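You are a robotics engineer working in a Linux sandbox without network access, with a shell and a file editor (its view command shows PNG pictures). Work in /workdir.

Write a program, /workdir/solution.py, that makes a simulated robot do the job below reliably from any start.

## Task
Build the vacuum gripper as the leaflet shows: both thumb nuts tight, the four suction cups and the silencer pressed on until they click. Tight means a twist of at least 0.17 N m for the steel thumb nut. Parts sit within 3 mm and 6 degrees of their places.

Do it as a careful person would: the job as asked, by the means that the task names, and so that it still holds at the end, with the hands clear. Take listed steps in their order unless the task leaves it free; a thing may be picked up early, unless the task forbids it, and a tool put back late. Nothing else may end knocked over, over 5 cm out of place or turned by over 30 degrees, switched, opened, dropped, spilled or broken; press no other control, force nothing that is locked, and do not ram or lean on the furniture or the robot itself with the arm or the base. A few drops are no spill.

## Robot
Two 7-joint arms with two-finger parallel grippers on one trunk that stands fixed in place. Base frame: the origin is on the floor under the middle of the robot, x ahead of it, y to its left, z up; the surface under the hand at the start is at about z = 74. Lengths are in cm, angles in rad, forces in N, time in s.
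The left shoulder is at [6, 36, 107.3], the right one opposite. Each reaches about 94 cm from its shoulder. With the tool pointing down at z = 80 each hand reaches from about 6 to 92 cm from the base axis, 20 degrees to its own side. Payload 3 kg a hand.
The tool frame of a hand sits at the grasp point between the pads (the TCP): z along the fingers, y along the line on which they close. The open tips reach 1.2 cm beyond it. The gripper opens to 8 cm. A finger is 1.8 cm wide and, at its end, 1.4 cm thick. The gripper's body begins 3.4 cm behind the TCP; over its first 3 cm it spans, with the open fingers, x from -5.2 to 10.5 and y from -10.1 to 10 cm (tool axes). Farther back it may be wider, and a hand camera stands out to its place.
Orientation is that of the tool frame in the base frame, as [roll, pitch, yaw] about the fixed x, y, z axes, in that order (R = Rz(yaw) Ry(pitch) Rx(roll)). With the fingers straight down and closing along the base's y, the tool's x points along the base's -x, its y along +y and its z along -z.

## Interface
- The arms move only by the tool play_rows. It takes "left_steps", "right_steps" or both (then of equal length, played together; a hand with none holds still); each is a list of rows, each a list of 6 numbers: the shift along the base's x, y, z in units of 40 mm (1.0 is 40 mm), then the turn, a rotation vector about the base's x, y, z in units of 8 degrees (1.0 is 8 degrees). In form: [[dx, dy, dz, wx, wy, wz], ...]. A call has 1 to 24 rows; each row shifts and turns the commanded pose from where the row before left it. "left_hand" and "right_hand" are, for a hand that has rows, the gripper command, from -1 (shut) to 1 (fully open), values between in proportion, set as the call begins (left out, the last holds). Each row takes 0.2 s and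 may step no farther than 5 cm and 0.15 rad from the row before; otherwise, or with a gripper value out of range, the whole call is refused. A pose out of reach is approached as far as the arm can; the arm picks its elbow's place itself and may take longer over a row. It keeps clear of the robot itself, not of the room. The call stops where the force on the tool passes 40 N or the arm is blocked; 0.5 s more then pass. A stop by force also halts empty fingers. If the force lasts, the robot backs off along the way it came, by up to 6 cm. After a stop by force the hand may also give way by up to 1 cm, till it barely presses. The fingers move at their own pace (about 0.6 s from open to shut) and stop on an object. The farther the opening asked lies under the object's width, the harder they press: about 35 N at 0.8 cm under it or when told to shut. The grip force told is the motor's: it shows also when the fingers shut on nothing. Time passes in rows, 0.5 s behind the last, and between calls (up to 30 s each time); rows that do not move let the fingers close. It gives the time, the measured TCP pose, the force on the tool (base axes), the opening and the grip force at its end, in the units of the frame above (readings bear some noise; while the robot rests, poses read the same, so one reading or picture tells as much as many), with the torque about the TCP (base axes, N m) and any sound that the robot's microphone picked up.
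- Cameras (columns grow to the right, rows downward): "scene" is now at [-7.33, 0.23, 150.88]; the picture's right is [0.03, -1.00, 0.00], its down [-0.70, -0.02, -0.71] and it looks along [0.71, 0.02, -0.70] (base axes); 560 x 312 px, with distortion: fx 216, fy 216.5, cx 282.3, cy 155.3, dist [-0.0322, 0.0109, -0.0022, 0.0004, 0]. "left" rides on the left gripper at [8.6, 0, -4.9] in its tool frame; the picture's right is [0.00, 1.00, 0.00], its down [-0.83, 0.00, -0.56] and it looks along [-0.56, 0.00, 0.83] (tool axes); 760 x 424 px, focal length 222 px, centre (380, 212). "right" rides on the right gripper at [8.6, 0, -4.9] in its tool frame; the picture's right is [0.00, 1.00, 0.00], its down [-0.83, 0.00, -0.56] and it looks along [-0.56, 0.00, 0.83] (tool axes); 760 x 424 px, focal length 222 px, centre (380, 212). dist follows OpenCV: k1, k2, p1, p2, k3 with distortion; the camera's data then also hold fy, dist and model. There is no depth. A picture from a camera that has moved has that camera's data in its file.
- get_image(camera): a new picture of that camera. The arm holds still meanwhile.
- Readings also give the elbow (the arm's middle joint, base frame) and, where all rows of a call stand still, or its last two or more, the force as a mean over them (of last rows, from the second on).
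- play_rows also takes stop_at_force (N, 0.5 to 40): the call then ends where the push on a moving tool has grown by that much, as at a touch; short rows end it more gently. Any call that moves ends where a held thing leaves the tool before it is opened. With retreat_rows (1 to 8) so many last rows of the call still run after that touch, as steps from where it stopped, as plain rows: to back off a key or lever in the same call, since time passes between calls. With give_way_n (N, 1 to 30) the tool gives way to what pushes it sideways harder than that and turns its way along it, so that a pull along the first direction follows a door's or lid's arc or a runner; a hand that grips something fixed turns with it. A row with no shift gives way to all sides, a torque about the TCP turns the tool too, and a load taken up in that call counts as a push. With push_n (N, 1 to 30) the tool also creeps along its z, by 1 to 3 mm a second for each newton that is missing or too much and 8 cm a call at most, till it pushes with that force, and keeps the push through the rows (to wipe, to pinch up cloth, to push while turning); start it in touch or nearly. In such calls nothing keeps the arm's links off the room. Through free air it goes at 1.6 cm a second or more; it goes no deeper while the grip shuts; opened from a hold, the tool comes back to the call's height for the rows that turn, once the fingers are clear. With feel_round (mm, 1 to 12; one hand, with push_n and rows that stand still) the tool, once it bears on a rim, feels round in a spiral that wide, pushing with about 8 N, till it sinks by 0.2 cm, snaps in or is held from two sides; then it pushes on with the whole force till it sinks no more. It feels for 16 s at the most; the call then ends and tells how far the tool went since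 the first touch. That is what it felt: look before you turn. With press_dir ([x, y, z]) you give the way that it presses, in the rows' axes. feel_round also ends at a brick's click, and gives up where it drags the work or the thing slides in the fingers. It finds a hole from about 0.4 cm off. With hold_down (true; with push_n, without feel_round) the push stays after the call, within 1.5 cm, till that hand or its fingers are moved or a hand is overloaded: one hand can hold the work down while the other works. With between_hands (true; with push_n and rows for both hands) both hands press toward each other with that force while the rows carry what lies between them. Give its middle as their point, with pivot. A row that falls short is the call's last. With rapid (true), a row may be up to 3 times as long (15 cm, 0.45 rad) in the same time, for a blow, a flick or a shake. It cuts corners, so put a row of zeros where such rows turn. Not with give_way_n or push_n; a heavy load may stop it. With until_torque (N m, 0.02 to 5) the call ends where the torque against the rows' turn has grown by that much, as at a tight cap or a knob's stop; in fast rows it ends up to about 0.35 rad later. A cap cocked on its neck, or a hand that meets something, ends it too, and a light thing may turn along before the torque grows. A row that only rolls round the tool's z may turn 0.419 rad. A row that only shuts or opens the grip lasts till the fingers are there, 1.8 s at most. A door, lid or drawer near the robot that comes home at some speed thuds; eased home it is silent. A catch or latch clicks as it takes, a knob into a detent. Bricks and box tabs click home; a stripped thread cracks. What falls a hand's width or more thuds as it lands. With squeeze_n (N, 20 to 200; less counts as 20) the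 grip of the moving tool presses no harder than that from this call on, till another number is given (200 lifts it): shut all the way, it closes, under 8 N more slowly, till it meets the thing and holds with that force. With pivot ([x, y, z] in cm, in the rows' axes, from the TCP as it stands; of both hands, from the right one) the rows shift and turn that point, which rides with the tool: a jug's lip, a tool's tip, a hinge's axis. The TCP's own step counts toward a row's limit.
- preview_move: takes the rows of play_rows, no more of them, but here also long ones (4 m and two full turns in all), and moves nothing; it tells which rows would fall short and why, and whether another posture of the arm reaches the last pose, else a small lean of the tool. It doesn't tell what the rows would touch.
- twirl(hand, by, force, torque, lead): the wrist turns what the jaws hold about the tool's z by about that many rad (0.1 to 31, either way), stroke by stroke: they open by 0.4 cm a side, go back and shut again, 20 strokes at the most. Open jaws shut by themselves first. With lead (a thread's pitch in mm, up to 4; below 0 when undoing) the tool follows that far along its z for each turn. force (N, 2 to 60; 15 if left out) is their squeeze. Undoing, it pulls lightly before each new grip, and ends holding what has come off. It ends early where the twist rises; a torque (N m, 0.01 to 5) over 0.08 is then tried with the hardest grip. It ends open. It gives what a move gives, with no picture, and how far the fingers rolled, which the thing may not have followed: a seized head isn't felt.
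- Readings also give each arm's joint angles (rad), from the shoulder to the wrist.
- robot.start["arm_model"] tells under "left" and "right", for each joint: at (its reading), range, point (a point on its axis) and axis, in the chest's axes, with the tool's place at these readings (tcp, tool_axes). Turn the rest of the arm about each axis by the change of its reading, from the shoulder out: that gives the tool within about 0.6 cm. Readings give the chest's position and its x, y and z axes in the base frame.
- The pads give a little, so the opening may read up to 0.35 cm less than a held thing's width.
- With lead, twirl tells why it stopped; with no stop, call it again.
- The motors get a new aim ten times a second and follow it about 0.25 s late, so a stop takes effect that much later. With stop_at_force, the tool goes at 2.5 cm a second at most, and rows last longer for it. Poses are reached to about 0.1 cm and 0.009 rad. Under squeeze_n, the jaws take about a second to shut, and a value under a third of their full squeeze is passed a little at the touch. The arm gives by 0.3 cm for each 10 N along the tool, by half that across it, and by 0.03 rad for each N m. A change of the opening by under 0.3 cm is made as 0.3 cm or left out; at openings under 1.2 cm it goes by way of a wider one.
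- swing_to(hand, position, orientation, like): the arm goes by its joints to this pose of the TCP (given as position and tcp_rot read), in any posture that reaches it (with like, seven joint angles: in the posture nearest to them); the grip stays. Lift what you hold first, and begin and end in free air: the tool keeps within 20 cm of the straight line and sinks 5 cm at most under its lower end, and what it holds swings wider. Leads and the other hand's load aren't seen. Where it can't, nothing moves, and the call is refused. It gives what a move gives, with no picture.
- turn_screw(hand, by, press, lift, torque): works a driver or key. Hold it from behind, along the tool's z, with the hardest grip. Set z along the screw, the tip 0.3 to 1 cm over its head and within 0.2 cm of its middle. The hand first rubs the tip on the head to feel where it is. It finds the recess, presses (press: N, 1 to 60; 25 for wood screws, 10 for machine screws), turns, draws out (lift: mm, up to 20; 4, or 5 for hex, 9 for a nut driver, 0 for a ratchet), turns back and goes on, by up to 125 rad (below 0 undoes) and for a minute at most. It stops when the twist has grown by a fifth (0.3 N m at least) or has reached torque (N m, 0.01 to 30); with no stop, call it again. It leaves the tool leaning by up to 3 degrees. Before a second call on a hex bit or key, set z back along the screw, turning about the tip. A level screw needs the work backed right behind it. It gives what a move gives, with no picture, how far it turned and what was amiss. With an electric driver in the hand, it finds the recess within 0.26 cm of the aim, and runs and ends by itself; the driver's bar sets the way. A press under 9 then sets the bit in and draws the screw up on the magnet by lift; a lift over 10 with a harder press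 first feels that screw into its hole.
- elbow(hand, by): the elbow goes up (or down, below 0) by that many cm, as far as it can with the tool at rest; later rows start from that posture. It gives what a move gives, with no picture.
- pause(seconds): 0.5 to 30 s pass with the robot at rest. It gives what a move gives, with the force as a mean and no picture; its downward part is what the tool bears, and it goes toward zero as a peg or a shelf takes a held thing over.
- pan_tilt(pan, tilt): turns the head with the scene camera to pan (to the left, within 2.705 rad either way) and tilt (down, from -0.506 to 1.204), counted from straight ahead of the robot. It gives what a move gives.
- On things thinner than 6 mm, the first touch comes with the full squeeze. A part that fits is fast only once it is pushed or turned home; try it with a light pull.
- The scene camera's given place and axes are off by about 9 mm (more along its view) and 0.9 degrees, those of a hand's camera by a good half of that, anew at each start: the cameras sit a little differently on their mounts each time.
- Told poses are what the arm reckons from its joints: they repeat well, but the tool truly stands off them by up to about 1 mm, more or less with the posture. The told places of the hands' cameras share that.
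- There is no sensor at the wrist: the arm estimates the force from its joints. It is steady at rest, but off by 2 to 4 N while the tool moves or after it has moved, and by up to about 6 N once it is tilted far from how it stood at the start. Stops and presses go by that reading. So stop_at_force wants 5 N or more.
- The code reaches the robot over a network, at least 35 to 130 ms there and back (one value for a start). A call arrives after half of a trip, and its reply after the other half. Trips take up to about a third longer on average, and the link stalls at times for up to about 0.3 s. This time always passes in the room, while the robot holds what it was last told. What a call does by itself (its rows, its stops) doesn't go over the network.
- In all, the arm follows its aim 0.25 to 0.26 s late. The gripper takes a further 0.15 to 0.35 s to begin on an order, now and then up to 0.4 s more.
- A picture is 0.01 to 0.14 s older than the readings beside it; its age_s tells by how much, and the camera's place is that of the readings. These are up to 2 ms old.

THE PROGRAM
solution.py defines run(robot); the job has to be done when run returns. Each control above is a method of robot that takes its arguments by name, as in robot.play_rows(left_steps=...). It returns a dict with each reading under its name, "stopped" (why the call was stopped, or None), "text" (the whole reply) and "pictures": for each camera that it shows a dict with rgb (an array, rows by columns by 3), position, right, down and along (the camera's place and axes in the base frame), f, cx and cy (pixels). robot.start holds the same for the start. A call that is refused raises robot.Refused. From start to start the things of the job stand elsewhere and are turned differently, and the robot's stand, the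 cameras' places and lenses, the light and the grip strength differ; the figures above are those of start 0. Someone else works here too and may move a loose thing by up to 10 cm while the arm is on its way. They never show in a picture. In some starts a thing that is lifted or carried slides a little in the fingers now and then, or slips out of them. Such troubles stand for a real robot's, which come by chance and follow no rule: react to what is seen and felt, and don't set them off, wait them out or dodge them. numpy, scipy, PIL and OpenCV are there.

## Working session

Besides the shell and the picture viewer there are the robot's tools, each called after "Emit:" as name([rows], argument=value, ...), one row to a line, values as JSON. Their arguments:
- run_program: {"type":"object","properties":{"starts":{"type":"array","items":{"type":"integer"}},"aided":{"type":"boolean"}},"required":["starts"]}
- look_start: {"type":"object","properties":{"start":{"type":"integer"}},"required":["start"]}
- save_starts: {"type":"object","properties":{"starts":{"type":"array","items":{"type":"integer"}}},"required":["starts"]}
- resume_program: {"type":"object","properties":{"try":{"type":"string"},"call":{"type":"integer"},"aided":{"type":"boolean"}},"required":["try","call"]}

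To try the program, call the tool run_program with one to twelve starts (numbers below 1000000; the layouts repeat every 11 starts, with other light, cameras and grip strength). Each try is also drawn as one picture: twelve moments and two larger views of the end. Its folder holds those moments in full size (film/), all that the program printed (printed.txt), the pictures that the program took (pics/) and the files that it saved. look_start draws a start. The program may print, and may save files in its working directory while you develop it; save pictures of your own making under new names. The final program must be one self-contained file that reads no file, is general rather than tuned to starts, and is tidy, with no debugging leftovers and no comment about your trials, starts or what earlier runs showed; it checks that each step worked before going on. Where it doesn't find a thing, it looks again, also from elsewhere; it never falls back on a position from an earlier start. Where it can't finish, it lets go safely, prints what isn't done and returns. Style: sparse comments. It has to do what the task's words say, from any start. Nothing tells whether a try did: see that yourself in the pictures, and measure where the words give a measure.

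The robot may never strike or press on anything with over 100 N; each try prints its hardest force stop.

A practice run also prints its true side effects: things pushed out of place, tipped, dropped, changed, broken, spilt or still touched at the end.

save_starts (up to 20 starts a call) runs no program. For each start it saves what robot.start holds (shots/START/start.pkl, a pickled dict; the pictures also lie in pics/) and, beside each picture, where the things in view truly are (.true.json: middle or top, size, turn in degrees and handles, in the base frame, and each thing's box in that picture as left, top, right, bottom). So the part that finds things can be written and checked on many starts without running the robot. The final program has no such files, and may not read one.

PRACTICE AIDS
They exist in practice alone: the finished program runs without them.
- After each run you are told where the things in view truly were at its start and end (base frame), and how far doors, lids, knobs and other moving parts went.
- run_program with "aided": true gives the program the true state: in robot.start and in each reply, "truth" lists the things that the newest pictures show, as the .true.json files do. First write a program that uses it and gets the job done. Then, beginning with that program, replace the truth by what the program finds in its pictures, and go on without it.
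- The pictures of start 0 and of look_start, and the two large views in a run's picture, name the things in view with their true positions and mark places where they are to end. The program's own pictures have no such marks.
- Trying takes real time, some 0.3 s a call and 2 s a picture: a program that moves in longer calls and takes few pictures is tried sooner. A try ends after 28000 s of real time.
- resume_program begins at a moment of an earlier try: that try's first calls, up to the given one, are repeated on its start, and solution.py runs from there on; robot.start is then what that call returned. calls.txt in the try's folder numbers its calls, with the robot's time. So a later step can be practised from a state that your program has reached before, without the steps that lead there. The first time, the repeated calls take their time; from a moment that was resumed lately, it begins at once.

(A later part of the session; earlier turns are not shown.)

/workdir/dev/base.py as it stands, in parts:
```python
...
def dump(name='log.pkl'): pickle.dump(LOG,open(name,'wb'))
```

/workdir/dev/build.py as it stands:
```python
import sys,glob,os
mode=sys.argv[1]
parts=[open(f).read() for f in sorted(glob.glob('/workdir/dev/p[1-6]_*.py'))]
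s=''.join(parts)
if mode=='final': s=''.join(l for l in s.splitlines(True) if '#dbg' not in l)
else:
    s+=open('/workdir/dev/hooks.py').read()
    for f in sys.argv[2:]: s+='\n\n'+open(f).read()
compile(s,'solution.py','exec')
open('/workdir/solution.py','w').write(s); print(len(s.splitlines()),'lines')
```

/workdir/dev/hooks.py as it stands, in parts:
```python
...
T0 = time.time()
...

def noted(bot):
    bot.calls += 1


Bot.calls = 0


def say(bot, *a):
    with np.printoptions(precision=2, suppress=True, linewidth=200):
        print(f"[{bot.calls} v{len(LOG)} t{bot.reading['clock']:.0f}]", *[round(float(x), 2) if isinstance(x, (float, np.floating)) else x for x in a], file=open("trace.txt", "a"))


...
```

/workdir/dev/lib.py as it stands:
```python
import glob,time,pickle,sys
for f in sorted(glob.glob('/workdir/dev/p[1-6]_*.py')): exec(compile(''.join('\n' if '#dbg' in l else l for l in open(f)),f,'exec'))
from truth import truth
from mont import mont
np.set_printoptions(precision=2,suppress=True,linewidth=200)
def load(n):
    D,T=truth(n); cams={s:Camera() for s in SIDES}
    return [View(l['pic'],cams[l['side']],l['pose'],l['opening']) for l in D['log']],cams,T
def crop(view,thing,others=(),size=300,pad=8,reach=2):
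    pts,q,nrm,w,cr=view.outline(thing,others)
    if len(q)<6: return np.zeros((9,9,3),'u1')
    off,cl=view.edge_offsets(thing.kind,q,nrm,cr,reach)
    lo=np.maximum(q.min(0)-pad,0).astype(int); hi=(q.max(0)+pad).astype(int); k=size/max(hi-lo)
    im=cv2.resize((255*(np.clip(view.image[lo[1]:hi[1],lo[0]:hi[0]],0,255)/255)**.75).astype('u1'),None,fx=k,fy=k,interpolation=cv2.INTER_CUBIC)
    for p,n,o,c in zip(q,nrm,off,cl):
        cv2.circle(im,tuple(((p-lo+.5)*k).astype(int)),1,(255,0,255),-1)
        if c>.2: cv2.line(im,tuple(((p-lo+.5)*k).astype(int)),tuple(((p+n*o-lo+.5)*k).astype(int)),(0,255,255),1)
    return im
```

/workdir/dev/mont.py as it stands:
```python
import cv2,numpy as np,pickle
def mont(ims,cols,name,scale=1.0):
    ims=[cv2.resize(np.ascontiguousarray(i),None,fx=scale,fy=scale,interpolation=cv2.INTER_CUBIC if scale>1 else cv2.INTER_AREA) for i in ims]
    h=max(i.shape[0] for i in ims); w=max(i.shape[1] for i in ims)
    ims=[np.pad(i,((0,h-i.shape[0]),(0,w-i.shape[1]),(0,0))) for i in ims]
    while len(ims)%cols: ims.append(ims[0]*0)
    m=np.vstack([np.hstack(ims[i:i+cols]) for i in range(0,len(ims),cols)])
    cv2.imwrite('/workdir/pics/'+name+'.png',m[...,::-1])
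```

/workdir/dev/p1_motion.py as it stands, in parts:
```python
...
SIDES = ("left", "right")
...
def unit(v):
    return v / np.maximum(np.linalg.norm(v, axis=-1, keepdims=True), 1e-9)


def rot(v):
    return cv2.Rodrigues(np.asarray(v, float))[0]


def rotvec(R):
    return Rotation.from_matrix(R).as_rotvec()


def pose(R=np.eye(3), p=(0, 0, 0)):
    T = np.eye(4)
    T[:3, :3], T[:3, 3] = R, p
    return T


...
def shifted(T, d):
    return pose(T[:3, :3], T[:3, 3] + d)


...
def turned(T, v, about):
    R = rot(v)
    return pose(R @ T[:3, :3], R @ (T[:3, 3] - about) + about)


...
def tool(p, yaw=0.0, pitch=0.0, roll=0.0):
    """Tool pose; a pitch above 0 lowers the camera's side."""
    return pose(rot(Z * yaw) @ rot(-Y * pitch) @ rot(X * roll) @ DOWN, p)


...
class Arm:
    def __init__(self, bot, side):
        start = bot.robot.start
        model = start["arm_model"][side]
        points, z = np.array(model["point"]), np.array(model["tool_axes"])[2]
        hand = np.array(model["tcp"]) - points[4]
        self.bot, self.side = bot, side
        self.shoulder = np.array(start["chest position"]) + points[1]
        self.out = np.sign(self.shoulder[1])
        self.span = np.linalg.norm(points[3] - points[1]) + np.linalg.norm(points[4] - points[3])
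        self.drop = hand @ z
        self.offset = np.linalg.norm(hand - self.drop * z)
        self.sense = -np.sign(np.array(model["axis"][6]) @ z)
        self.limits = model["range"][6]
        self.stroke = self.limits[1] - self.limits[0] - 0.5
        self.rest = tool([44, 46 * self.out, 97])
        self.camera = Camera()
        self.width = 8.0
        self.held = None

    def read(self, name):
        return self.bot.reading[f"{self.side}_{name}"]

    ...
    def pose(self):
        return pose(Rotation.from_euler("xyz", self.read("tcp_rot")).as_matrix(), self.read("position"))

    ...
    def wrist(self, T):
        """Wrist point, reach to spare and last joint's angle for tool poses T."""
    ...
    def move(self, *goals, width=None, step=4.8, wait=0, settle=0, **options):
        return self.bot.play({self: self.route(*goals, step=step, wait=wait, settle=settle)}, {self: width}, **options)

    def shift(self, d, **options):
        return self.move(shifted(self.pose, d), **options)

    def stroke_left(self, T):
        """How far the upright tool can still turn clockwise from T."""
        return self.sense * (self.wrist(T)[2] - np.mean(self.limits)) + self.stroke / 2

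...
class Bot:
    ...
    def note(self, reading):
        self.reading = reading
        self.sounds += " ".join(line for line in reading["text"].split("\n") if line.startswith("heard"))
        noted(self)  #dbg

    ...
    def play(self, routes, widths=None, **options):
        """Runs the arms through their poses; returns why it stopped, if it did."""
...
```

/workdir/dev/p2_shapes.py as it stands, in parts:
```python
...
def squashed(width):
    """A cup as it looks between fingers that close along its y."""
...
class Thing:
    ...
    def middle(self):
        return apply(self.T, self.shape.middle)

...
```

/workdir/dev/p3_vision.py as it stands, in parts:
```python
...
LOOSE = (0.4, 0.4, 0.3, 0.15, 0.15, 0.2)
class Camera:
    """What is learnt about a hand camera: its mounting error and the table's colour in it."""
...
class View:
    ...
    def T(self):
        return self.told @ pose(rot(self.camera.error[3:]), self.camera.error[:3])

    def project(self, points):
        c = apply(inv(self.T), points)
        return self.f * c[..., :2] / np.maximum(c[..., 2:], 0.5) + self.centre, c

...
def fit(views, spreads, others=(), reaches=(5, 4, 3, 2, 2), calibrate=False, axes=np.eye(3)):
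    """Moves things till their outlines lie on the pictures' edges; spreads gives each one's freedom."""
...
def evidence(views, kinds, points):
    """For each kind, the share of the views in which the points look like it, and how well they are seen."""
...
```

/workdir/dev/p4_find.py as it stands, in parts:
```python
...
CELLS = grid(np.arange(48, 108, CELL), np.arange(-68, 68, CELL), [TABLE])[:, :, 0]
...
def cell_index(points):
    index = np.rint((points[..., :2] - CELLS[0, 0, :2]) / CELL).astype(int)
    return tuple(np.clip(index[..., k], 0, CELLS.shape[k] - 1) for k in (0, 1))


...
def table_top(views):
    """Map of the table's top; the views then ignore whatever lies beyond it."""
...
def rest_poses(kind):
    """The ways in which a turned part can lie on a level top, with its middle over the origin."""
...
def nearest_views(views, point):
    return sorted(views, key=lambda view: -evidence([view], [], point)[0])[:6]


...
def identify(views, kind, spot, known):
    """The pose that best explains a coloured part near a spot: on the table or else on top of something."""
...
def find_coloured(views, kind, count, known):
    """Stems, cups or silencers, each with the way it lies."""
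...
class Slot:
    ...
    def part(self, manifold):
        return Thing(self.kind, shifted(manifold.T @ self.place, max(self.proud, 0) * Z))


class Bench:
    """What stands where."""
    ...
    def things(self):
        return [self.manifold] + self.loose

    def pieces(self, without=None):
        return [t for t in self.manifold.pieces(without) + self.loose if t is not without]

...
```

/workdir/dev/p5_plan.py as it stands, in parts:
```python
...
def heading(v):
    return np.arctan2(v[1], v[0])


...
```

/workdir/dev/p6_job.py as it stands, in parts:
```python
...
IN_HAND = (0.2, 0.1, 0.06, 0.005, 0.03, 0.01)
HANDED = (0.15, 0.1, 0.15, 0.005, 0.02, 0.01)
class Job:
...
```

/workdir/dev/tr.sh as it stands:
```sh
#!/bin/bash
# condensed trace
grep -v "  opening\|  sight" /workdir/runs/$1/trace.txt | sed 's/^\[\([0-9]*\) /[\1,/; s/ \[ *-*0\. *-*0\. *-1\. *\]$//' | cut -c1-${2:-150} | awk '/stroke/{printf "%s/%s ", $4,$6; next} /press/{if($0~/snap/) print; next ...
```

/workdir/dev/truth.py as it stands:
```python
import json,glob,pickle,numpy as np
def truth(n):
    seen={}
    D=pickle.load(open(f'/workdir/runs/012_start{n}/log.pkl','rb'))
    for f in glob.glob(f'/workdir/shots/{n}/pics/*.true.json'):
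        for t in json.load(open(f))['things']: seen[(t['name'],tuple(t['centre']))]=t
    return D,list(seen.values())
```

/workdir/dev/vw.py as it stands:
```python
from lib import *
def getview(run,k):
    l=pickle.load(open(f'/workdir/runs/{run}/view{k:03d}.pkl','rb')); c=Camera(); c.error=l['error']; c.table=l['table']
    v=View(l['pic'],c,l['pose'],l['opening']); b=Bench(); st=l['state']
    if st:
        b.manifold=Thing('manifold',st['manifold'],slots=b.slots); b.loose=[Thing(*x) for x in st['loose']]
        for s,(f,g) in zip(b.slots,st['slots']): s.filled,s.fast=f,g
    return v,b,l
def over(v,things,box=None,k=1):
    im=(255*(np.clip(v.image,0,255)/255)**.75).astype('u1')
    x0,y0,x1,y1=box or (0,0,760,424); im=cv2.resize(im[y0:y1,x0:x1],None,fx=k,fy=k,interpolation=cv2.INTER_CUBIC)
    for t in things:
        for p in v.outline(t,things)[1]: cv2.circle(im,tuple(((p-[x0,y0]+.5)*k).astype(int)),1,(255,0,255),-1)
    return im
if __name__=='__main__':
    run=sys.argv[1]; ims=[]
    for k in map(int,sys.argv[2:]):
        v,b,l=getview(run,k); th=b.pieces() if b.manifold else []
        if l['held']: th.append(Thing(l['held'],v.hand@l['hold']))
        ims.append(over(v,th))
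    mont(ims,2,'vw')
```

```bash
cd /workdir/dev; export OMP_NUM_THREADS=1; ../dev/tr.sh 018_start6 400| head -14 | cut -c1-400; cat > d7.py <<'EOF'
from vw import *
ims=[]
for k in (38,39,40,42,46,47):
    v,b,l=getview('018_start6',k); p=v.project(np.array([72.6,10.6,76.5]))[0].astype(int); x,y=np.clip(p,[90,70],[670,354])
    ims.append(over(v,[],(x-90,y-70,x+90,y+70),3))
print([x for x in l['state']['truth'] if 'stem' in x['name']])
mont(ims,3,'vw')
EOF
python d7.py
```

```text
[18,v12 t12] survey [71.2   9.05] 155.78 0.96 lacking {} bar[66.5, 22.6]:0.98 bar[57.3, 28.0]:0.89 ste[65.6, 28.4]:0.94 ste[66.1, 40.2]:0.92 ste[71.2, 27.1]:0.95 ste[56.9, 14.8]:0.82 nut[88.9, 11.6]:0.93 nut[60.6, -19.1]:0.96 cup[69.5, -17.8]L:0.96 cup[84.3, 5.8]:0.93 cup[82.2, 17.9]:0.94 cup[89.2, 20.0]:0.93 sil[77.3, 22.6]L:0.94
[21,v13 t48] take stem left [66.13 40.12 76.15] seen 0.9 [ 0.01 -0.04 -0.  ]
[24,v13 t55] TROUBLE the stem slipped out of the fingers
[43,v25 t71] survey [71.23  9.05] 155.76 0.95 lacking {} bar[66.6, 22.6]:0.98 bar[57.3, 28.0]:0.93 ste[65.6, 28.4]:0.94 ste[71.2, 27.1]:0.94 ste[56.9, 14.8]:0.86 nut[60.6, -19.1]:0.96 nut[88.9, 11.6]:0.91 cup[69.5, -17.8]L:0.95 cup[84.3, 5.8]:0.92 cup[89.2, 20.0]:0.89 cup[82.2, 17.9]:0.85 sil[77.3, 22.6]L:0.90 ste[109.6, -29.7]L:0.53
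[46,v26 t107] take stem right [57.02 14.83 76.15] seen 0.91 [ 0.07  0.05 -0.  ]
[54,v28 t119]   insert None [0.03 0.03 0.  ] [0.4, 1.1, -0.4]
[57,v29 t121]   sits True True 0.84 0.72 [-0.    0.02 -0.06] spin -0.0
[60,v30 t128] take stem left [71.19 27.02 76.15] seen 0.82 [-0.02 -0.04 -0.  ]
[69,v32 t142]   insert None [-0.01 -0.05 -0.  ] [-0.2, -1.0, 1.4]
[72,v33 t144]   sits True True 0.9 0.62 [ 0.02 -0.02 -0.04] spin -0.0
[74,v34 t147] take stem left [65.51 28.44 76.15] seen 0.9 [-0.07  0.   -0.  ]
[81,v36 t158]   insert None [ 0.04 -0.04 -0.  ] [-1.1, -0.3, -0.7]
[84,v37 t160]   sits True True 0.86 0.73 [ 0.01  0.04 -0.04] spin 0.0
[84,v37 t160] TROUBLE no way was found to take a stem
[{'name': 'brass cup stem', 'centre': [72.6, 10.6, 76.5], 'size': [1.6, 1.6, 4.3], 'yaw': 157.0, 'tilt': 94, 'foot_top_z': [75.5, 77.5]}, {'name': 'brass cup stem', 'centre': [68.3, 13.7, 77.1], 'size': [1.6, 1.6, 4.3], 'yaw': 176.0, 'tilt': 0, 'foot_top_z': [75.0, 79.3]}, {'name': 'brass cup stem', 'centre': [65.9, 8.4, 77.1], 'size': [1.6, 1.6, 4.3], 'yaw': 131.0, 'tilt': 0, 'foot_top_z': [75.0, 79.3]}, {'name': 'brass cup stem', 'centre': [74.3, 4.7, 77.1], 'size': [1.6, 1.6, 4.3], 'yaw': -23.0, 'tilt': 0, 'foot_top_z': [75.0, 79.3]}, {'name': 'stem block', 'centre': [82.0, 31.0, 74.7], 'size': [8.4, 8.4, 1.4], 'yaw': -90.0, 'tilt': 0, 'foot_top_z': [74.0, 75.4]}]
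```

View /workdir/pics/vw.png

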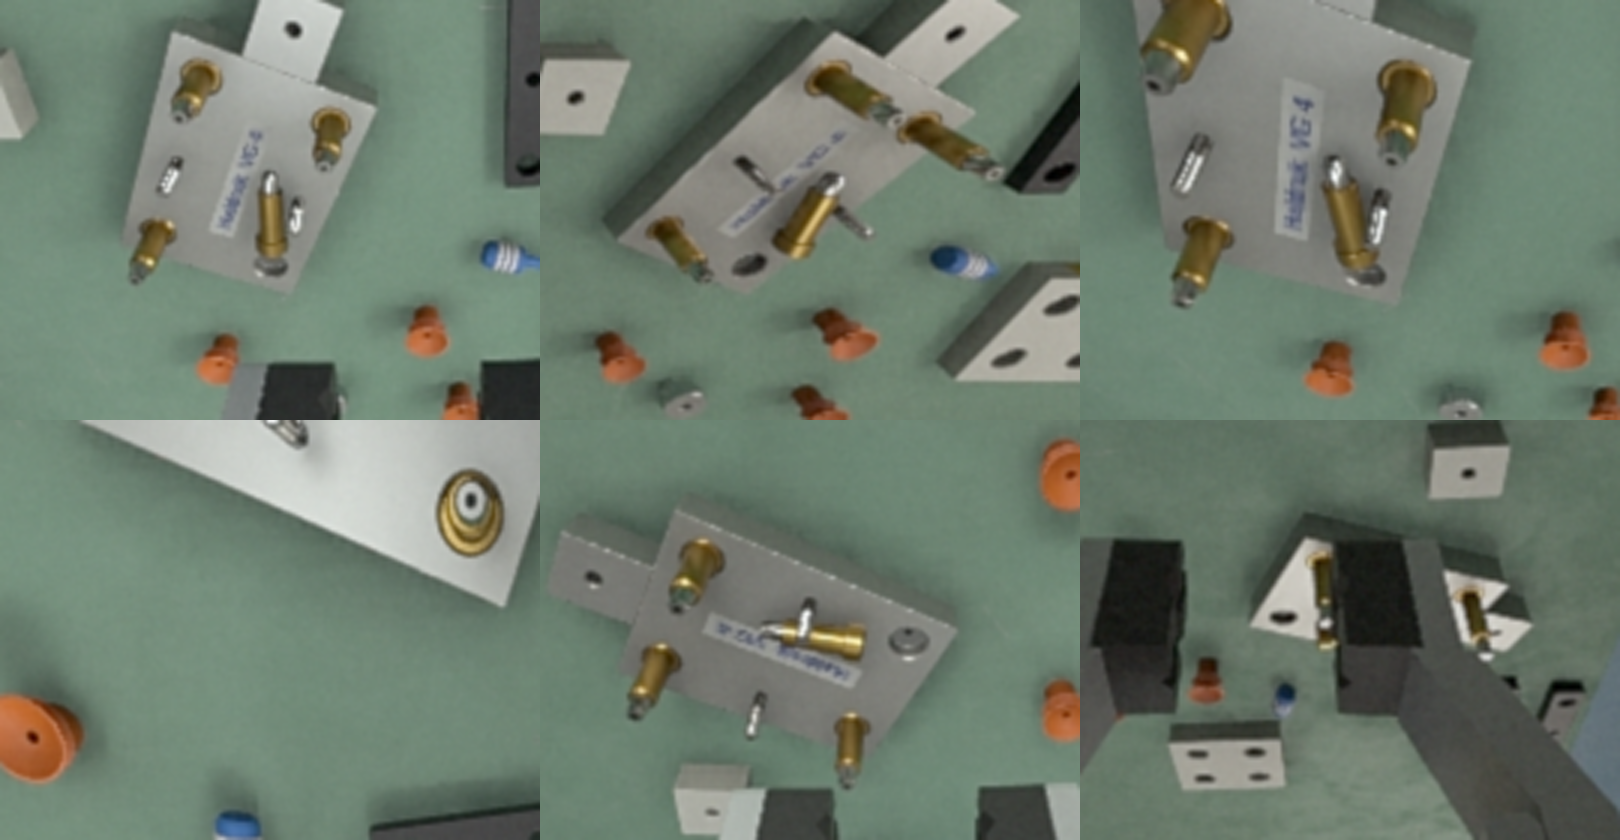

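```bash
cd /workdir/dev; export OMP_NUM_THREADS=1; cat >> vw.py <<'EOF'
def getviews(run,k0,k1):
    cams={}; vs=[]
    for k in range(k0,k1+1):
        l=pickle.load(open(f'/workdir/runs/{run}/view{k:03d}.pkl','rb')); c=cams.setdefault(l['side'],Camera()); c.error=l['error']; c.table=l['table']
        vs.append(View(l['pic'],c,l['pose'],l['opening']))
    b=Bench(); st=l['state']
    if st:
        b.calibrated=True; b.manifold=Thing('manifold',st['manifold'],slots=b.slots); b.loose=[Thing(*x) for x in st['loose']]
        for s,(f,g) in zip(b.slots,st['slots']): s.filled,s.fast=f,g
    return vs,b,l
EOF
cat > d7.py <<'EOF'
from vw import *
import vw
for k0 in (14,38):
    vs,b,l=getviews('018_start6',k0,k0+11); table_top(vs)
    known=b.pieces(); known=[t for t in known if t.middle[0]<100]
    cells=np.stack([CELLS + h * Z for h in (0.8, 1.7, 2.6)])
    heat = ndimage.uniform_filter(np.nan_to_num(evidence(vs, ['stem'], cells)[0]), (1, 2, 2))
    heat -= 0.8 * ndimage.uniform_filter(heat, (1, 15, 15))
    i=cell_index(np.array([72.6,10.6,0])); print('heat',heat[:,i[0]-4:i[0]+5,i[1]-4:i[1]+5].max((1,2)),heat.max())
    t0=time.time(); spot=np.array([72.8,10.4,74.]); t=identify(nearest_views(vs,spot+Z),'stem',spot,known); print(t.middle,t.T[:3,2],t.support,t.score,time.time()-t0)
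    t=Thing('stem',pose(rot(Z*np.radians(175)),(72.6,10.6,75.8))@rest_poses('stem')[2]); fit(nearest_views(vs,spot+Z),{t:LOOSE},known); print(t.middle,t.T[:3,2],t.support)
    print([(t.middle,t.support,t.score) for t in find_coloured(vs,'stem',1,known)])
mont([over(v,[t]+known)*(0.5+0.5*v.masks['stem'][...,None]) for v in vs[:4]],2,'vw')
EOF
python d7.py
```

```text
heat [0.41 0.51 0.54] 0.91881955
[72.59 10.46 76.54] [-0.99  0.08 -0.08] 0.9077025547054343 0.35404512 3.6630005836486816
[72.58 10.47 76.54] [-0.99  0.08 -0.08] 0.9161523022410265
[(array([109.65, -29.69,  74.69]), np.float64(0.527601700349052), np.float32(0.5058402))]
heat [0.42 0.44 0.58] 0.836034
[72.57 10.48 76.56] [-0.99  0.08 -0.07] 0.9085934618731866 0.36001363 3.478407144546509
[72.56 10.48 76.56] [-0.99  0.08 -0.08] 0.9030453556158434
[(array([109.76, -31.22,  74.69]), np.float64(0.5817733356764518), np.float32(0.470249))][ WARN:0@43.207] global loadsave.cpp:1063 imwrite_ Unsupported depth image for selected encoder is fallbacked to CV_8U.
```

```bash
cd /workdir/dev; export OMP_NUM_THREADS=1; cat > aim.py <<'EOF'
from lib import *
for run in sys.argv[1:]:
    fs=sorted(glob.glob(f'/workdir/runs/{run}/view*.pkl')); L=[pickle.load(open(f,'rb')) for f in fs]
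    for k,l in enumerate(L[:-1]):
        if l['held'] and L[k-1]['held']==l['held'] and l['pose'][2,3]<84 and L[k-1]['pose'][2,3]<88 and l['state']['truth']:
            t=l['state']['truth']; part=Thing(l['held'],l['pose']@l['hold']); M=Thing('manifold',l['state']['manifold'])
            tp=min(t,key=lambda x:np.linalg.norm(x['centre']-part.middle)); tm=[x for x in t if 'manif' in x['name']]
            if not tm or np.linalg.norm(tp['centre']-part.middle)>1: continue
            tm=tm[0]; R=l['pose'][:3,:3]
            em=M.middle-tm['centre']; ep=part.middle-tp['centre']
            print(run,k+1,l['side'][0],l['held'],'manifold',em@R,'yaw %.1f'%(np.degrees(heading(M.T[:,0]))-tm['yaw']),'part',ep@R,'aim',(em-ep)@R,'tilt',tp['tilt'], 'yaw %.1f'%((np.degrees(heading(part.T[:,0]))-tp['yaw']+90)%180-90) if l['held']=='bar' else '')
EOF
python aim.py 018_start4 018_start0 018_start7 | cut -c10-
```

```text
4 15 r stem manifold [-0.19 -0.08  0.  ] yaw -0.1 part [-0.25 -0.01  0.1 ] aim [ 0.06 -0.07 -0.1 ] tilt 0 
4 19 r stem manifold [-0.14 -0.01 -0.  ] yaw 0.2 part [-0.2  -0.02  0.02] aim [ 0.06  0.01 -0.02] tilt 0 
4 23 l stem manifold [ 0.01  0.11 -0.  ] yaw 0.3 part [-0.01  0.06 -0.03] aim [0.02 0.05 0.03] tilt 0 
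4 28 r stem manifold [-0.15 -0.03 -0.  ] yaw 0.2 part [-0.17  0.02 -0.02] aim [ 0.02 -0.05  0.02] tilt 0 
4 32 r bar manifold [-0.07 -0.08 -0.  ] yaw 0.1 part [-0.13 -0.14 -0.02] aim [0.05 0.06 0.02] tilt 0 yaw 0.0
4 36 l bar manifold [ 0.1  -0.03  0.  ] yaw 0.1 part [-0.02  0.01 -0.  ] aim [ 0.12 -0.04  0.  ] tilt 1 yaw 0.1
4 40 r nut manifold [-0.05 -0.1  -0.  ] yaw 0.1 part [-0.12 -0.07  0.02] aim [ 0.07 -0.04 -0.02] tilt 1 
4 44 r nut manifold [-0.03 -0.11 -0.  ] yaw -0.1 part [-0.12 -0.02  0.04] aim [ 0.09 -0.09 -0.04] tilt 0 
4 48 r cup manifold [-0.11 -0.11 -0.  ] yaw 0.1 part [-0.06 -0.03  0.02] aim [-0.05 -0.08 -0.02] tilt 1 
4 52 r cup manifold [-0.17 -0.06  0.  ] yaw 0.1 part [-0.1  -0.09 -0.06] aim [-0.08  0.03  0.06] tilt 1 
4 56 r cup manifold [-0.12 -0.13 -0.  ] yaw 0.1 part [-0.12 -0.09  0.04] aim [-0.   -0.04 -0.04] tilt 1 
4 60 r cup manifold [-0.    0.12  0.  ] yaw 0.0 part [-0.1   0.06  0.  ] aim [ 0.1   0.05 -0.  ] tilt 0 
4 66 r silencer manifold [-0.08  0.   -0.  ] yaw 0.1 part [-0.08  0.03  0.09] aim [ 0.   -0.03 -0.09] tilt 0 
0 15 r stem manifold [ 0.08 -0.11  0.  ] yaw -0.0 part [-0.03 -0.14  0.02] aim [ 0.11  0.02 -0.02] tilt 1 
0 19 l stem manifold [-0. -0.  0.] yaw 0.0 part [-0.04 -0.06  0.01] aim [ 0.04  0.06 -0.01] tilt 0 
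0 24 l stem manifold [-0.04 -0.02 -0.  ] yaw 0.0 part [-0.18 -0.06  0.01] aim [ 0.14  0.05 -0.01] tilt 1 
0 41 l stem manifold [-0.05  0.07  0.  ] yaw 0.2 part [-0.07  0.03  0.06] aim [ 0.02  0.04 -0.06] tilt 0 
0 45 l bar manifold [-0.01  0.06  0.  ] yaw 0.3 part [-0.16 -0.   -0.03] aim [0.14 0.06 0.03] tilt 0 yaw 0.3
0 50 l bar manifold [-0.    0.03  0.  ] yaw 0.2 part [-0.1  -0.03 -0.04] aim [0.1  0.06 0.04] tilt 0 yaw 0.4
0 54 l nut manifold [-0.03  0.04  0.  ] yaw -0.1 part [-0.12  0.03  0.  ] aim [ 0.09  0.01 -0.  ] tilt 1 
0 58 r nut manifold [ 0.1 -0.1 -0. ] yaw -0.6 part [ 0.05 -0.03  0.01] aim [ 0.05 -0.06 -0.01] tilt 1 
7 30 l stem manifold [ 0.  -0.2 -0. ] yaw 0.2 part [-0.07 -0.11  0.04] aim [ 0.07 -0.09 -0.04] tilt 0 
7 34 l stem manifold [ 0.04 -0.11  0.  ] yaw 0.3 part [-0.11 -0.04 -0.02] aim [ 0.16 -0.07  0.02] tilt 1 
7 38 l stem manifold [-0.08 -0.13  0.  ] yaw 0.2 part [-0.22 -0.15  0.03] aim [ 0.14  0.02 -0.03] tilt 1 
7 42 l stem manifold [-0.02 -0.09  0.  ] yaw 0.1 part [-0.11 -0.11  0.02] aim [ 0.09  0.02 -0.02] tilt 0 
7 46 l bar manifold [-0.13 -0.06 -0.  ] yaw 0.1 part [-0.11 -0.1   0.02] aim [-0.02  0.04 -0.03] tilt 0 yaw 0.4
7 50 l bar manifold [-0.14 -0.02  0.  ] yaw 0.4 part [-0.39 -0.01 -0.21] aim [ 0.25 -0.01  0.21] tilt 3 yaw 0.2
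7 65 l bar manifold [-0.12 -0.02 -0.  ] yaw 0.3 part [-0.2  -0.1  -0.06] aim [0.07 0.08 0.06] tilt 1 yaw 0.2
7 69 l nut manifold [-0.14 -0.08 -0.01] yaw 0.2 part [-0.23 -0.08 -0.05] aim [ 0.09 -0.    0.05] tilt 3 
7 73 r nut manifold [ 0.03 -0.13 -0.  ] yaw -0.0 part [-0.09 -0.04 -0.11] aim [ 0.12 -0.1   0.11] tilt 0 
7 77 r cup manifold [-0.04 -0.09 -0.  ] yaw 0.2 part [-0.06 -0.08 -0.  ] aim [ 0.02 -0.01  0.  ] tilt 1 
7 82 l cup manifold [-0.07 -0.   -0.  ] yaw 0.2 part [ 0.09 -0.02 -0.03] aim [-0.17  0.01  0.03] tilt 1 
7 87 l cup manifold [ 0.03 -0.04  0.  ] yaw -0.2 part [ 0.2  -0.08 -0.01] aim [-0.17  0.03  0.01] tilt 1 
```

```bash
cd /workdir/runs; for s in 4 0 7; do grep "sight" 018_start$s/trace.txt | awk '{$1="";$3="";$4="";print}' | sed 's/in hand//' | awk 'NR%2{printf "%-72s |",$0;next}{print}' | cut -c1-150; done | head -34
```

```text
 v14   0.91 0.11 0.79  [-0.15 -0.07 -0.02] [ 0. -0. 0.]                  | v15   0.79 0.49 0.53  [ 0.05 -0. -0.01] [0. 0. 0.]
 v18   0.92 0.53 0.69  [-0.02 -0.06 0.01] [ 0. -0. 0.]                   | v19   0.82 0.54 0.54  [-0. 0. 0.] [-0. -0. 0.]
 v22   0.87 0.39 0.82  [-0.05 0.06 -0.01] [-0. 0. 0.]                    | v23   0.78 0.5 0.51  [-0.03 0. -0.01] [-0. -0. 0.]
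 v27   0.9 0.17 0.82  [-0.13 -0.05 -0.01] [ 0. -0. 0.]                   | v28   0.94 0.44 0.48  [ 0.01 -0.03 0.01] [ 0. -0. -0.]
 v31   0.89 0.36 0.9  [ 0.02 -0.09 0. ] [ 0. -0. 0.]                     | v32   0.89 0.84 0.87  [ 0.03 0.01 -0.02] [0. 0. 0.]
 v35   0.75 0.07 0.95  [-0.15 0.07 -0.04] [ 0. -0.01 -0. ]               | v36   0.77 0.87 0.92  [-0.01 -0.01 0.01] [ 0. 0. -0.]
 v39   0.84 0.37 0.78  [-0.08 -0.05 -0.02] [ 0. -0.02 0. ]               | v40   0.7 0.69 0.78  [-0.04 0.01 -0.01] [-0. -0.01 -0. ]
 v43   0.89 0.8 0.81  [-0.02 -0.03 -0. ] [ 0. 0.01 -0. ]                 | v44   0.83 0.77 0.81  [-0. -0.04 0.01] [ 0. 0.01 -0. ]
 v47   0.81 0.37 0.79  [ 0.04 -0.06 -0.09] [-0. 0. -0.56]                | v48   0.78 0.71 0.84  [ 0.06 -0. -0.05] [-0. 0.01 -0. ]
 v51   0.82 0.34 0.87  [ 0.04 -0.08 -0. ] [0.01 0.01 1.49]               | v52   0.72 0.67 0.82  [ 0.04 -0.01 -0.05] [ 0. -0. 0.]
 v55   0.89 0.27 0.57  [-0.05 -0.09 -0.02] [-0.01 -0.01 2.07]            | v56   0.85 0.39 0.57  [ 0.07 -0.01 -0.04] [0. 0.01 0. ]
 v59   0.89 0.41 0.86  [ 0.02 0.1 -0.03] [-0. 0.01 -0.31]                | v60   0.75 0.33 0.86  [-0.02 -0.03 -0.05] [ 0. 0. -0.]
 v65   0.67 0.09 0.42  [-0.01 -0.04 -0.1 ] [0. 0. 0.]                    | v66   0.92 0.1 0.22  [-0.02 -0.02 -0.06] [ 0. -0. 0.]
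 v14   0.86 0.22 0.83  [-0.08 -0.11 -0.01] [ 0. -0. -0.]                 | v15   0.87 0.46 0.56  [-0.05 -0.02 -0. ] [ 0. -0. 0.]
 v18   0.89 0.83 0.83  [-0.03 -0.02 0. ] [ 0. -0. -0.]                   | v19   0.75 0.58 0.62  [-0.11 -0.03 -0.01] [ 0. -0. -0.]
 v23   0.87 0.2 0.52  [-0.11 -0.07 -0.01] [ 0. -0. 0.]                   | v24   0.77 0.66 0.66  [ 0. -0.01 0. ] [-0. -0. 0.]
 v40   0.78 0.8 0.8  [-0.03 0.01 -0. ] [-0. -0. -0.]                     | v41   0.85 0.46 0.48  [-0.04 -0.01 -0. ] [ 0. -0. -0.]
 v44   0.9 0.47 0.94  [-0.1 0.04 0. ] [ 0. -0.01 -0.01]                  | v45   0.87 0.63 0.92  [ 0.03 -0.04 0.01] [-0. 0. -0.]
 v49   0.87 0.47 0.93  [-0.08 0. -0.03] [ 0. -0. -0.]                    | v50   0.88 0.75 0.95  [0.04 0.01 0.03] [ 0. 0. -0.]
 v53   0.83 0.23 0.82  [-0.12 0.02 -0.01] [0. 0.01 0. ]                  | v54   0.8 0.63 0.83  [0.02 0.01 0.01] [ 0. 0.01 -0. ]
 v57   0.83 0.31 0.81  [ 0.09 -0.06 0.03] [-0. 0.02 0. ]                 | v58   0.74 0.83 0.81  [-0.03 -0.03 -0. ] [-0. -0. 0.]
 v29   0.78 0.75 0.82  [ 0.01 -0.04 0.01] [ 0. -0. -0.]                  | v30   0.63 0.59 0.58  [-0.03 -0.03 -0.01] [ 0. 0. -0.]
 v33   0.87 0.69 0.82  [-0.08 -0.01 -0.01] [ 0. -0. -0.]                 | v34   0.58 0.34 0.67  [-0.01 -0.08 -0.01] [ 0. 0. -0.]
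 v37   0.86 0.23 0.82  [-0.17 -0.03 -0.01] [ 0. -0.01 -0. ]              | v38   0.82 0.49 0.43  [-0.03 -0.01 -0.01] [ 0. 0. -0.]
 v41   0.89 0.63 0.69  [-0.05 -0.04 0.01] [ 0. -0. -0.]                  | v42   0.66 0.46 0.45  [ 0.01 -0.02 0. ] [ 0. -0. -0.]
 v45   0.84 0.62 0.85  [-0.03 -0.01 0.09] [ 0. -0.01 0. ]                | v46   0.79 0.78 0.85  [-0.02 -0.03 -0.01] [-0. -0. 0.]
 v49   0.79 0.21 0.52  [-0.17 0.03 0.02] [-0. 0.02 -0.01]                | v50   0.73 0.45 0.53  [0.04 0.01 0.03] [-0. 0. -0.01]
 v64   0.87 0.19 0.86  [-0.1 -0.04 -0.04] [ 0. -0. -0.]                  | v65   0.76 0.46 0.89  [ 0.02 0.05 -0.03] [0. 0. 0.]
 v68   0.71 0.24 0.64  [-0.15 -0. -0.06] [-0. -0.05 -0. ]                | v69   0.62 0.66 0.7  [-0.01 -0.04 0.01] [-0. 0.03 -0. ]
 v72   0.81 0.83 0.9  [-0.04 0.01 -0.01] [-0. 0. 0.]                     | v73   0.72 0.88 0.91  [-0.01 0.04 -0. ] [-0. -0. -0.]
 v76   0.87 0.26 0.48  [-0.17 0.03 -0.04] [ 0. -0. -1.83]                | v77   0.84 0.23 0.34  [-0.13 -0.02 -0.05] [-0. 0. -1.83]
 v81   0.67 0.15 0.75  [0.31 0.04 0.01] [ 0. -0. -0.97]                  | v82   0.67 0.58 0.73  [ 0.04 -0.05 0. ] [-0. -0.01 -0. ]
 v86   0.72 0.19 0.71  [ 0.25 -0.05 0. ] [-0. -0. 0.48]                  | v87   0.7 0.79 0.79  [ 0.05 -0.01 -0. ] [0. 0. 0.]
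```

```bash
cd /workdir/dev; export OMP_NUM_THREADS=1; cat > d8.py <<'EOF'
from vw import *
for run in ('018_start4','018_start0','018_start7'):
    out=[]
    for k in list(range(1,13))+list(range(13,45)):
        if run[-1]=='7' and k<16: continue
        v,b,l=getview(run,k)
        if b.manifold is None:
            v2,b,l2=getview(run,13); 
            for j in range(13,40):
                l2=pickle.load(open(f'/workdir/runs/{run}/view{j:03d}.pkl','rb'))
                if l2['side']==l['side']: v.camera.error=l2['error']; break
        m=b.manifold; d=np.linalg.norm(v.T[:3,3]-m.middle)
        if d>30: continue
        oth=b.loose+([Thing(l['held'],v.hand@l['hold'])] if l['held'] else [])
        fit([v],{m:(0.5,0.5,0.5,0,0,0.2)},oth,reaches=(6,5,4,3,2,2))
        if m.support>0.7: out.append((l['side'][0],v.T[2,3]-75.8,m.T[2,3]-74))
    print(run,l['pic']['f'],l['pic']['cx'],l['pic']['cy'])
    for s in 'lr': print(s,' '.join(f"{h:.0f}:{z:+.2f}" for a,h,z in sorted(out,key=lambda o:o[1]) if a==s))
EOF
python d8.py
```

```text
018_start4 221.7 380.0 212.0
l 8:+0.04 10:+0.08 11:+0.06 11:+0.08 11:+0.10 12:+0.01 18:+0.10
r 8:+0.01 8:+0.02 8:+0.04 9:-0.01 9:+0.05 10:+0.02 10:+0.01 10:-0.00 11:+0.02 11:-0.01 11:-0.01 11:+0.02 11:+0.02 11:-0.01 11:+0.04 11:+0.01 11:-0.00 11:+0.02 11:+0.04 12:+0.02 12:+0.01 12:-0.01 18:-0.01 23:+0.01 25:+0.03
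018_start0 221.7 380.0 212.0
l 8:+0.05 8:+0.04 8:+0.04 11:+0.01 11:+0.07 11:+0.01 11:+0.03 11:+0.02 11:-0.01 13:-0.01 13:-0.02 13:+0.02 18:+0.01 19:+0.01 22:-0.04 22:-0.03 24:+0.05 24:+0.08 24:-0.08 24:-0.06
r 8:-0.03 11:-0.04 12:-0.08
018_start7 221.7 380.0 212.0
l 8:+0.07 8:+0.09 8:+0.09 8:+0.10 10:+0.14 11:+0.02 11:+0.07 11:+0.08 11:+0.07 11:+0.07 11:+0.13 12:+0.08 12:+0.07 12:+0.05 12:+0.07
r 
```

```bash
cd /workdir/dev; export OMP_NUM_THREADS=1; cat > d9.py <<'EOF'
from vw import *
import collections
res=collections.defaultdict(list)
for run in ('018_start4','018_start0','018_start7','018_start6','017_start1','017_start7','017_start8'):
    fs=sorted(glob.glob(f'/workdir/runs/{run}/view*.pkl')); L=[pickle.load(open(f,'rb')) for f in fs]
    for k,l in enumerate(L[:-1]):
        if l['held'] and L[k-1]['held']==l['held'] and l['pose'][2,3]<84 and L[k-1]['pose'][2,3]<88 and l['state']['truth']:
          for j in (k-1,k):
            row=[]
            for var in range(3):
                v,b,l=getview(run,j+1); kind=l['held']; hold=L[k-1]['hold']; t=l['state']['truth']
                shape=squashed(l['opening']) if kind=='cup' else None
                part=Thing(kind,v.hand@hold,shape); m=b.manifold
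                if shape: part.T = part.T @ pose(rot(Z * (heading(hold[1]) - np.pi / 2)))
                fit([v],{m:(0.5,0.5,0.2*(var==2),0,0,0.2)},b.loose+[part])
                if var==2:
                    dz=m.T[2,3]-74; v.told=shifted(v.told,-dz*Z); m.T=shifted(m.T,-dz*Z)
                sp=(0.3,0.1,0.2,0.005,0.06,0.01) if kind=='bar' and var==2 else HANDED if kind=='silencer' else IN_HAND
                if var: fit([v],{part:sp},b.things(),reaches=(8,8,6,4,3,2,2),axes=v.hand[:3,:3])
                tp=min(t,key=lambda x:np.linalg.norm(x['centre']-part.middle)); tm=[x for x in t if 'manif' in x['name']]
                if not tm: break
                e=((m.middle-tm[0]['centre'])-(part.middle-tp['centre']))@v.hand[:3,:3]
                res[kind,j-k,var].append(np.r_[e,part.support])
            if kind=='bar' and run[-1]=='7': print(run,j+1,e,part.support,rotvec(part.T[:3,:3])[:2])
for key in sorted(res): a=np.array(res[key]); print(key,len(a),'mean',a.mean(0),'sd',a.std(0)[:3],'min support %.2f'%a[:,3].min())
EOF
python d9.py
```

```text
018_start7 45 [ 0.01 -0.   -0.07] 0.8363043126606537 [-0.01  0.01]
018_start7 46 [ 0.01  0.07 -0.08] 0.8572239561788877 [-0. -0.]
018_start7 49 [0.38 0.02 0.08] 0.5689456183519916 [ 0.01 -0.01]
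018_start7 50 [ 0.45 -0.02  0.08] 0.566491166388338 [-0.01  0.01]
018_start7 64 [0.1  0.12 0.04] 0.8612217884792324 [-0.01  0.  ]
018_start7 65 [0.04 0.04 0.03] 0.8881900297688391 [0.01 0.  ]
('bar', -1, 0) 7 mean [0.   0.01 0.02 0.  ] sd [0.03 0.04 0.09] min support 0.00
('bar', -1, 1) 7 mean [0.09 0.01 0.02 0.85] sd [0.07 0.05 0.07] min support 0.55
('bar', -1, 2) 7 mean [ 0.12  0.02 -0.01  0.86] sd [0.12 0.05 0.05] min support 0.57
('bar', 0, 0) 7 mean [0.02 0.03 0.05 0.  ] sd [0.07 0.04 0.08] min support 0.00
('bar', 0, 1) 7 mean [0.08 0.03 0.05 0.84] sd [0.08 0.04 0.07] min support 0.47
('bar', 0, 2) 7 mean [ 0.12  0.04 -0.    0.85] sd [0.14 0.03 0.05] min support 0.57
('cup', -1, 0) 7 mean [ 0.06 -0.02 -0.    0.  ] sd [0.09 0.1  0.05] min support 0.00
('cup', -1, 1) 7 mean [-0.01 -0.    0.02  0.71] sd [0.1  0.05 0.02] min support 0.47
('cup', -1, 2) 7 mean [-0.02 -0.    0.02  0.73] sd [0.07 0.05 0.03] min support 0.48
('cup', 0, 0) 7 mean [ 0.03 -0.03 -0.01  0.  ] sd [0.06 0.08 0.06] min support 0.00
('cup', 0, 1) 7 mean [-0.04  0.    0.02  0.7 ] sd [0.14 0.05 0.04] min support 0.39
('cup', 0, 2) 7 mean [-0.06  0.    0.02  0.71] sd [0.11 0.04 0.04] min support 0.47
('nut', -1, 0) 6 mean [ 0.05 -0.06 -0.03  0.  ] sd [0.07 0.07 0.06] min support 0.00
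('nut', -1, 1) 6 mean [ 0.12 -0.04 -0.02  0.79] sd [0.04 0.05 0.06] min support 0.59
('nut', -1, 2) 6 mean [ 0.11 -0.03 -0.03  0.83] sd [0.07 0.05 0.05] min support 0.76
('nut', 0, 0) 6 mean [ 0.03 -0.05  0.    0.  ] sd [0.05 0.06 0.05] min support 0.00
('nut', 0, 1) 6 mean [ 0.1  -0.03  0.01  0.81] sd [0.03 0.04 0.05] min support 0.70
('nut', 0, 2) 6 mean [ 0.08 -0.03  0.01  0.81] sd [0.06 0.04 0.04] min support 0.70
('silencer', -1, 0) 4 mean [-0.01  0.06 -0.11  0.  ] sd [0.13 0.06 0.04] min support 0.00
('silencer', -1, 1) 4 mean [-0.01  0.08 -0.02  0.57] sd [0.1  0.03 0.04] min support 0.36
('silencer', -1, 2) 4 mean [-0.02  0.07 -0.01  0.57] sd [0.09 0.03 0.03] min support 0.37
('silencer', 0, 0) 4 mean [-0.01  0.02 -0.11  0.  ] sd [0.14 0.07 0.04] min support 0.00
('silencer', 0, 1) 4 mean [ 0.01  0.03 -0.03  0.29] sd [0.1  0.05 0.06] min support 0.09
('silencer', 0, 2) 4 mean [ 0.01  0.03 -0.03  0.29] sd [0.08 0.04 0.04] min support 0.10
('stem', -1, 0) 15 mean [-0.01 -0.03 -0.01  0.  ] sd [0.08 0.08 0.04] min support 0.00
('stem', -1, 1) 15 mean [ 0.06  0.   -0.01  0.77] sd [0.06 0.06 0.04] min support 0.52
('stem', -1, 2) 15 mean [ 0.05  0.   -0.01  0.77] sd [0.05 0.05 0.04] min support 0.52
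('stem', 0, 0) 15 mean [-0.02 -0.03 -0.02  0.  ] sd [0.06 0.08 0.04] min support 0.00
('stem', 0, 1) 15 mean [ 0.06  0.01 -0.01  0.53] sd [0.05 0.06 0.03] min support 0.41
('stem', 0, 2) 15 mean [ 0.04  0.01 -0.02  0.54] sd [0.05 0.05 0.03] min support 0.37
```

```bash
cd /workdir/dev; export OMP_NUM_THREADS=1; cat > d7.py <<'EOF'
from vw import *
ims=[]
for run,k in (('018_start7',49),('018_start7',64),('018_start0',44),('018_start4',35)):
    v,b,l=getview(run,k); part=Thing(l['held'],v.hand@l['hold'])
    ims.append(over(v,[part],(320,85,440,385),3))
mont(ims,4,'vw')
EOF
python d7.py
```

```text
(no output)
```

View /workdir/pics/vw.png

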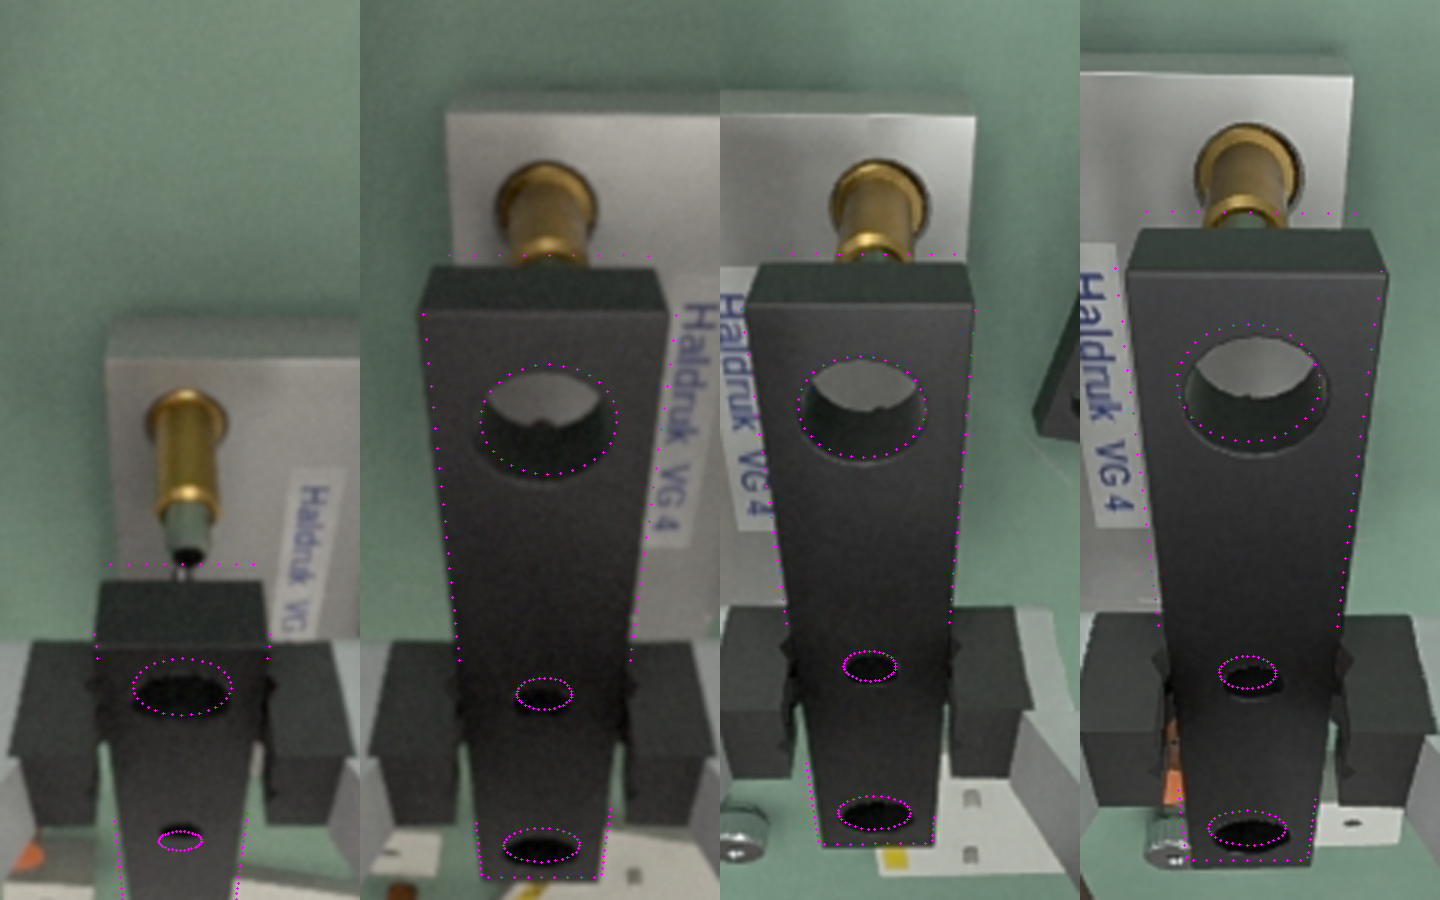

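```bash
cd /workdir/dev; python - <<'EOF'
s=open('hooks.py').read()
s=s.replace('''def noted(bot):
    bot.calls += 1
''','''def noted(bot):
    bot.calls += 1
    r = bot.reading
    keys = ("position", "joint angles", "elbow", "ft_force", "ft_torque", "opening")
    pickle.dump(dict(call=bot.calls, clock=r["clock"], real=time.time() - T0, text=r["text"], **{f"{s}_{k}": r.get(f"{s}_{k}") for s in SIDES for k in keys + ("tcp_rot",)}), open("calls.pkl", "ab"))
    odd = [line for line in r["text"].split("\\n") if any(w in line for w in ("short", "heard", "blocked", "left the", "clear of"))]
    if odd: say(bot, "  text", " | ".join(odd)[:330])
''')
open('hooks.py','w').write(s)
EOF
cat > e_elbow.py <<'EOF'
def run(robot):
    job=Job(robot); bot=job.bot
    def log(a,w):
        wr=a.wrist(a.pose)[0]-a.shoulder; el=np.array(a.read('elbow'))-a.shoulder; n=unit(wr); e=el-n*(n@el)
        say(bot,w,a.pose[:3,3],np.array(a.read('joint angles')),np.array(a.read('elbow')),'rise',np.linalg.norm(e)*np.hypot(*n[:2])-e[2],'q7 model',a.wrist(a.pose)[2],'real',time.time()-T0)
    L,R=bot.arms; home=R.read('joint angles'); log(R,'home')
    L.move(L.rest); R.move(R.rest); log(R,'rest')
    for p in ((70,8,86),(60,-5,86)):
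        R.move(tool(p)); log(R,'there')
        for k in range(4):
            T=R.pose; R.move(turned(T,Z*(R.stroke-R.stroke_left(T)),T[:3,3])); log(R,'back')
            T=R.pose; bot.play({R:[turned(T,-Z*R.stroke*j/13,T[:3,3]) for j in range(14)]},rapid=False); log(R,'fwd')
        bot.note(robot.elbow(hand='right',by=15)); log(R,'elbow'); say(bot,bot.reading['text'][:200].replace('\n',' | '))
        bot.note(robot.elbow(hand='right',by=3)); log(R,'elbow'); say(bot,bot.reading['text'][:200].replace('\n',' | '))
    R.move(tool((61.6,-12.5,86),0.3,-0.72)); log(R,'tilted')
    R.move(tool((61.6,-12.5,82),0.3,-0.72)); log(R,'tilted')
    bot.note(robot.swing_to(hand='right',position=R.rest[:3,3].tolist(),orientation=Rotation.from_matrix(R.rest[:3,:3]).as_euler('xyz').tolist(),like=home)); log(R,'swung'); say(bot,bot.reading['text'][:200].replace('\n',' | '))
    R.shift(Z); log(R,'up'); say(bot,robot.start['arm_model']['right']['range'])
EOF
python build.py dev e_elbow.py
```

```text
1532 lines
```

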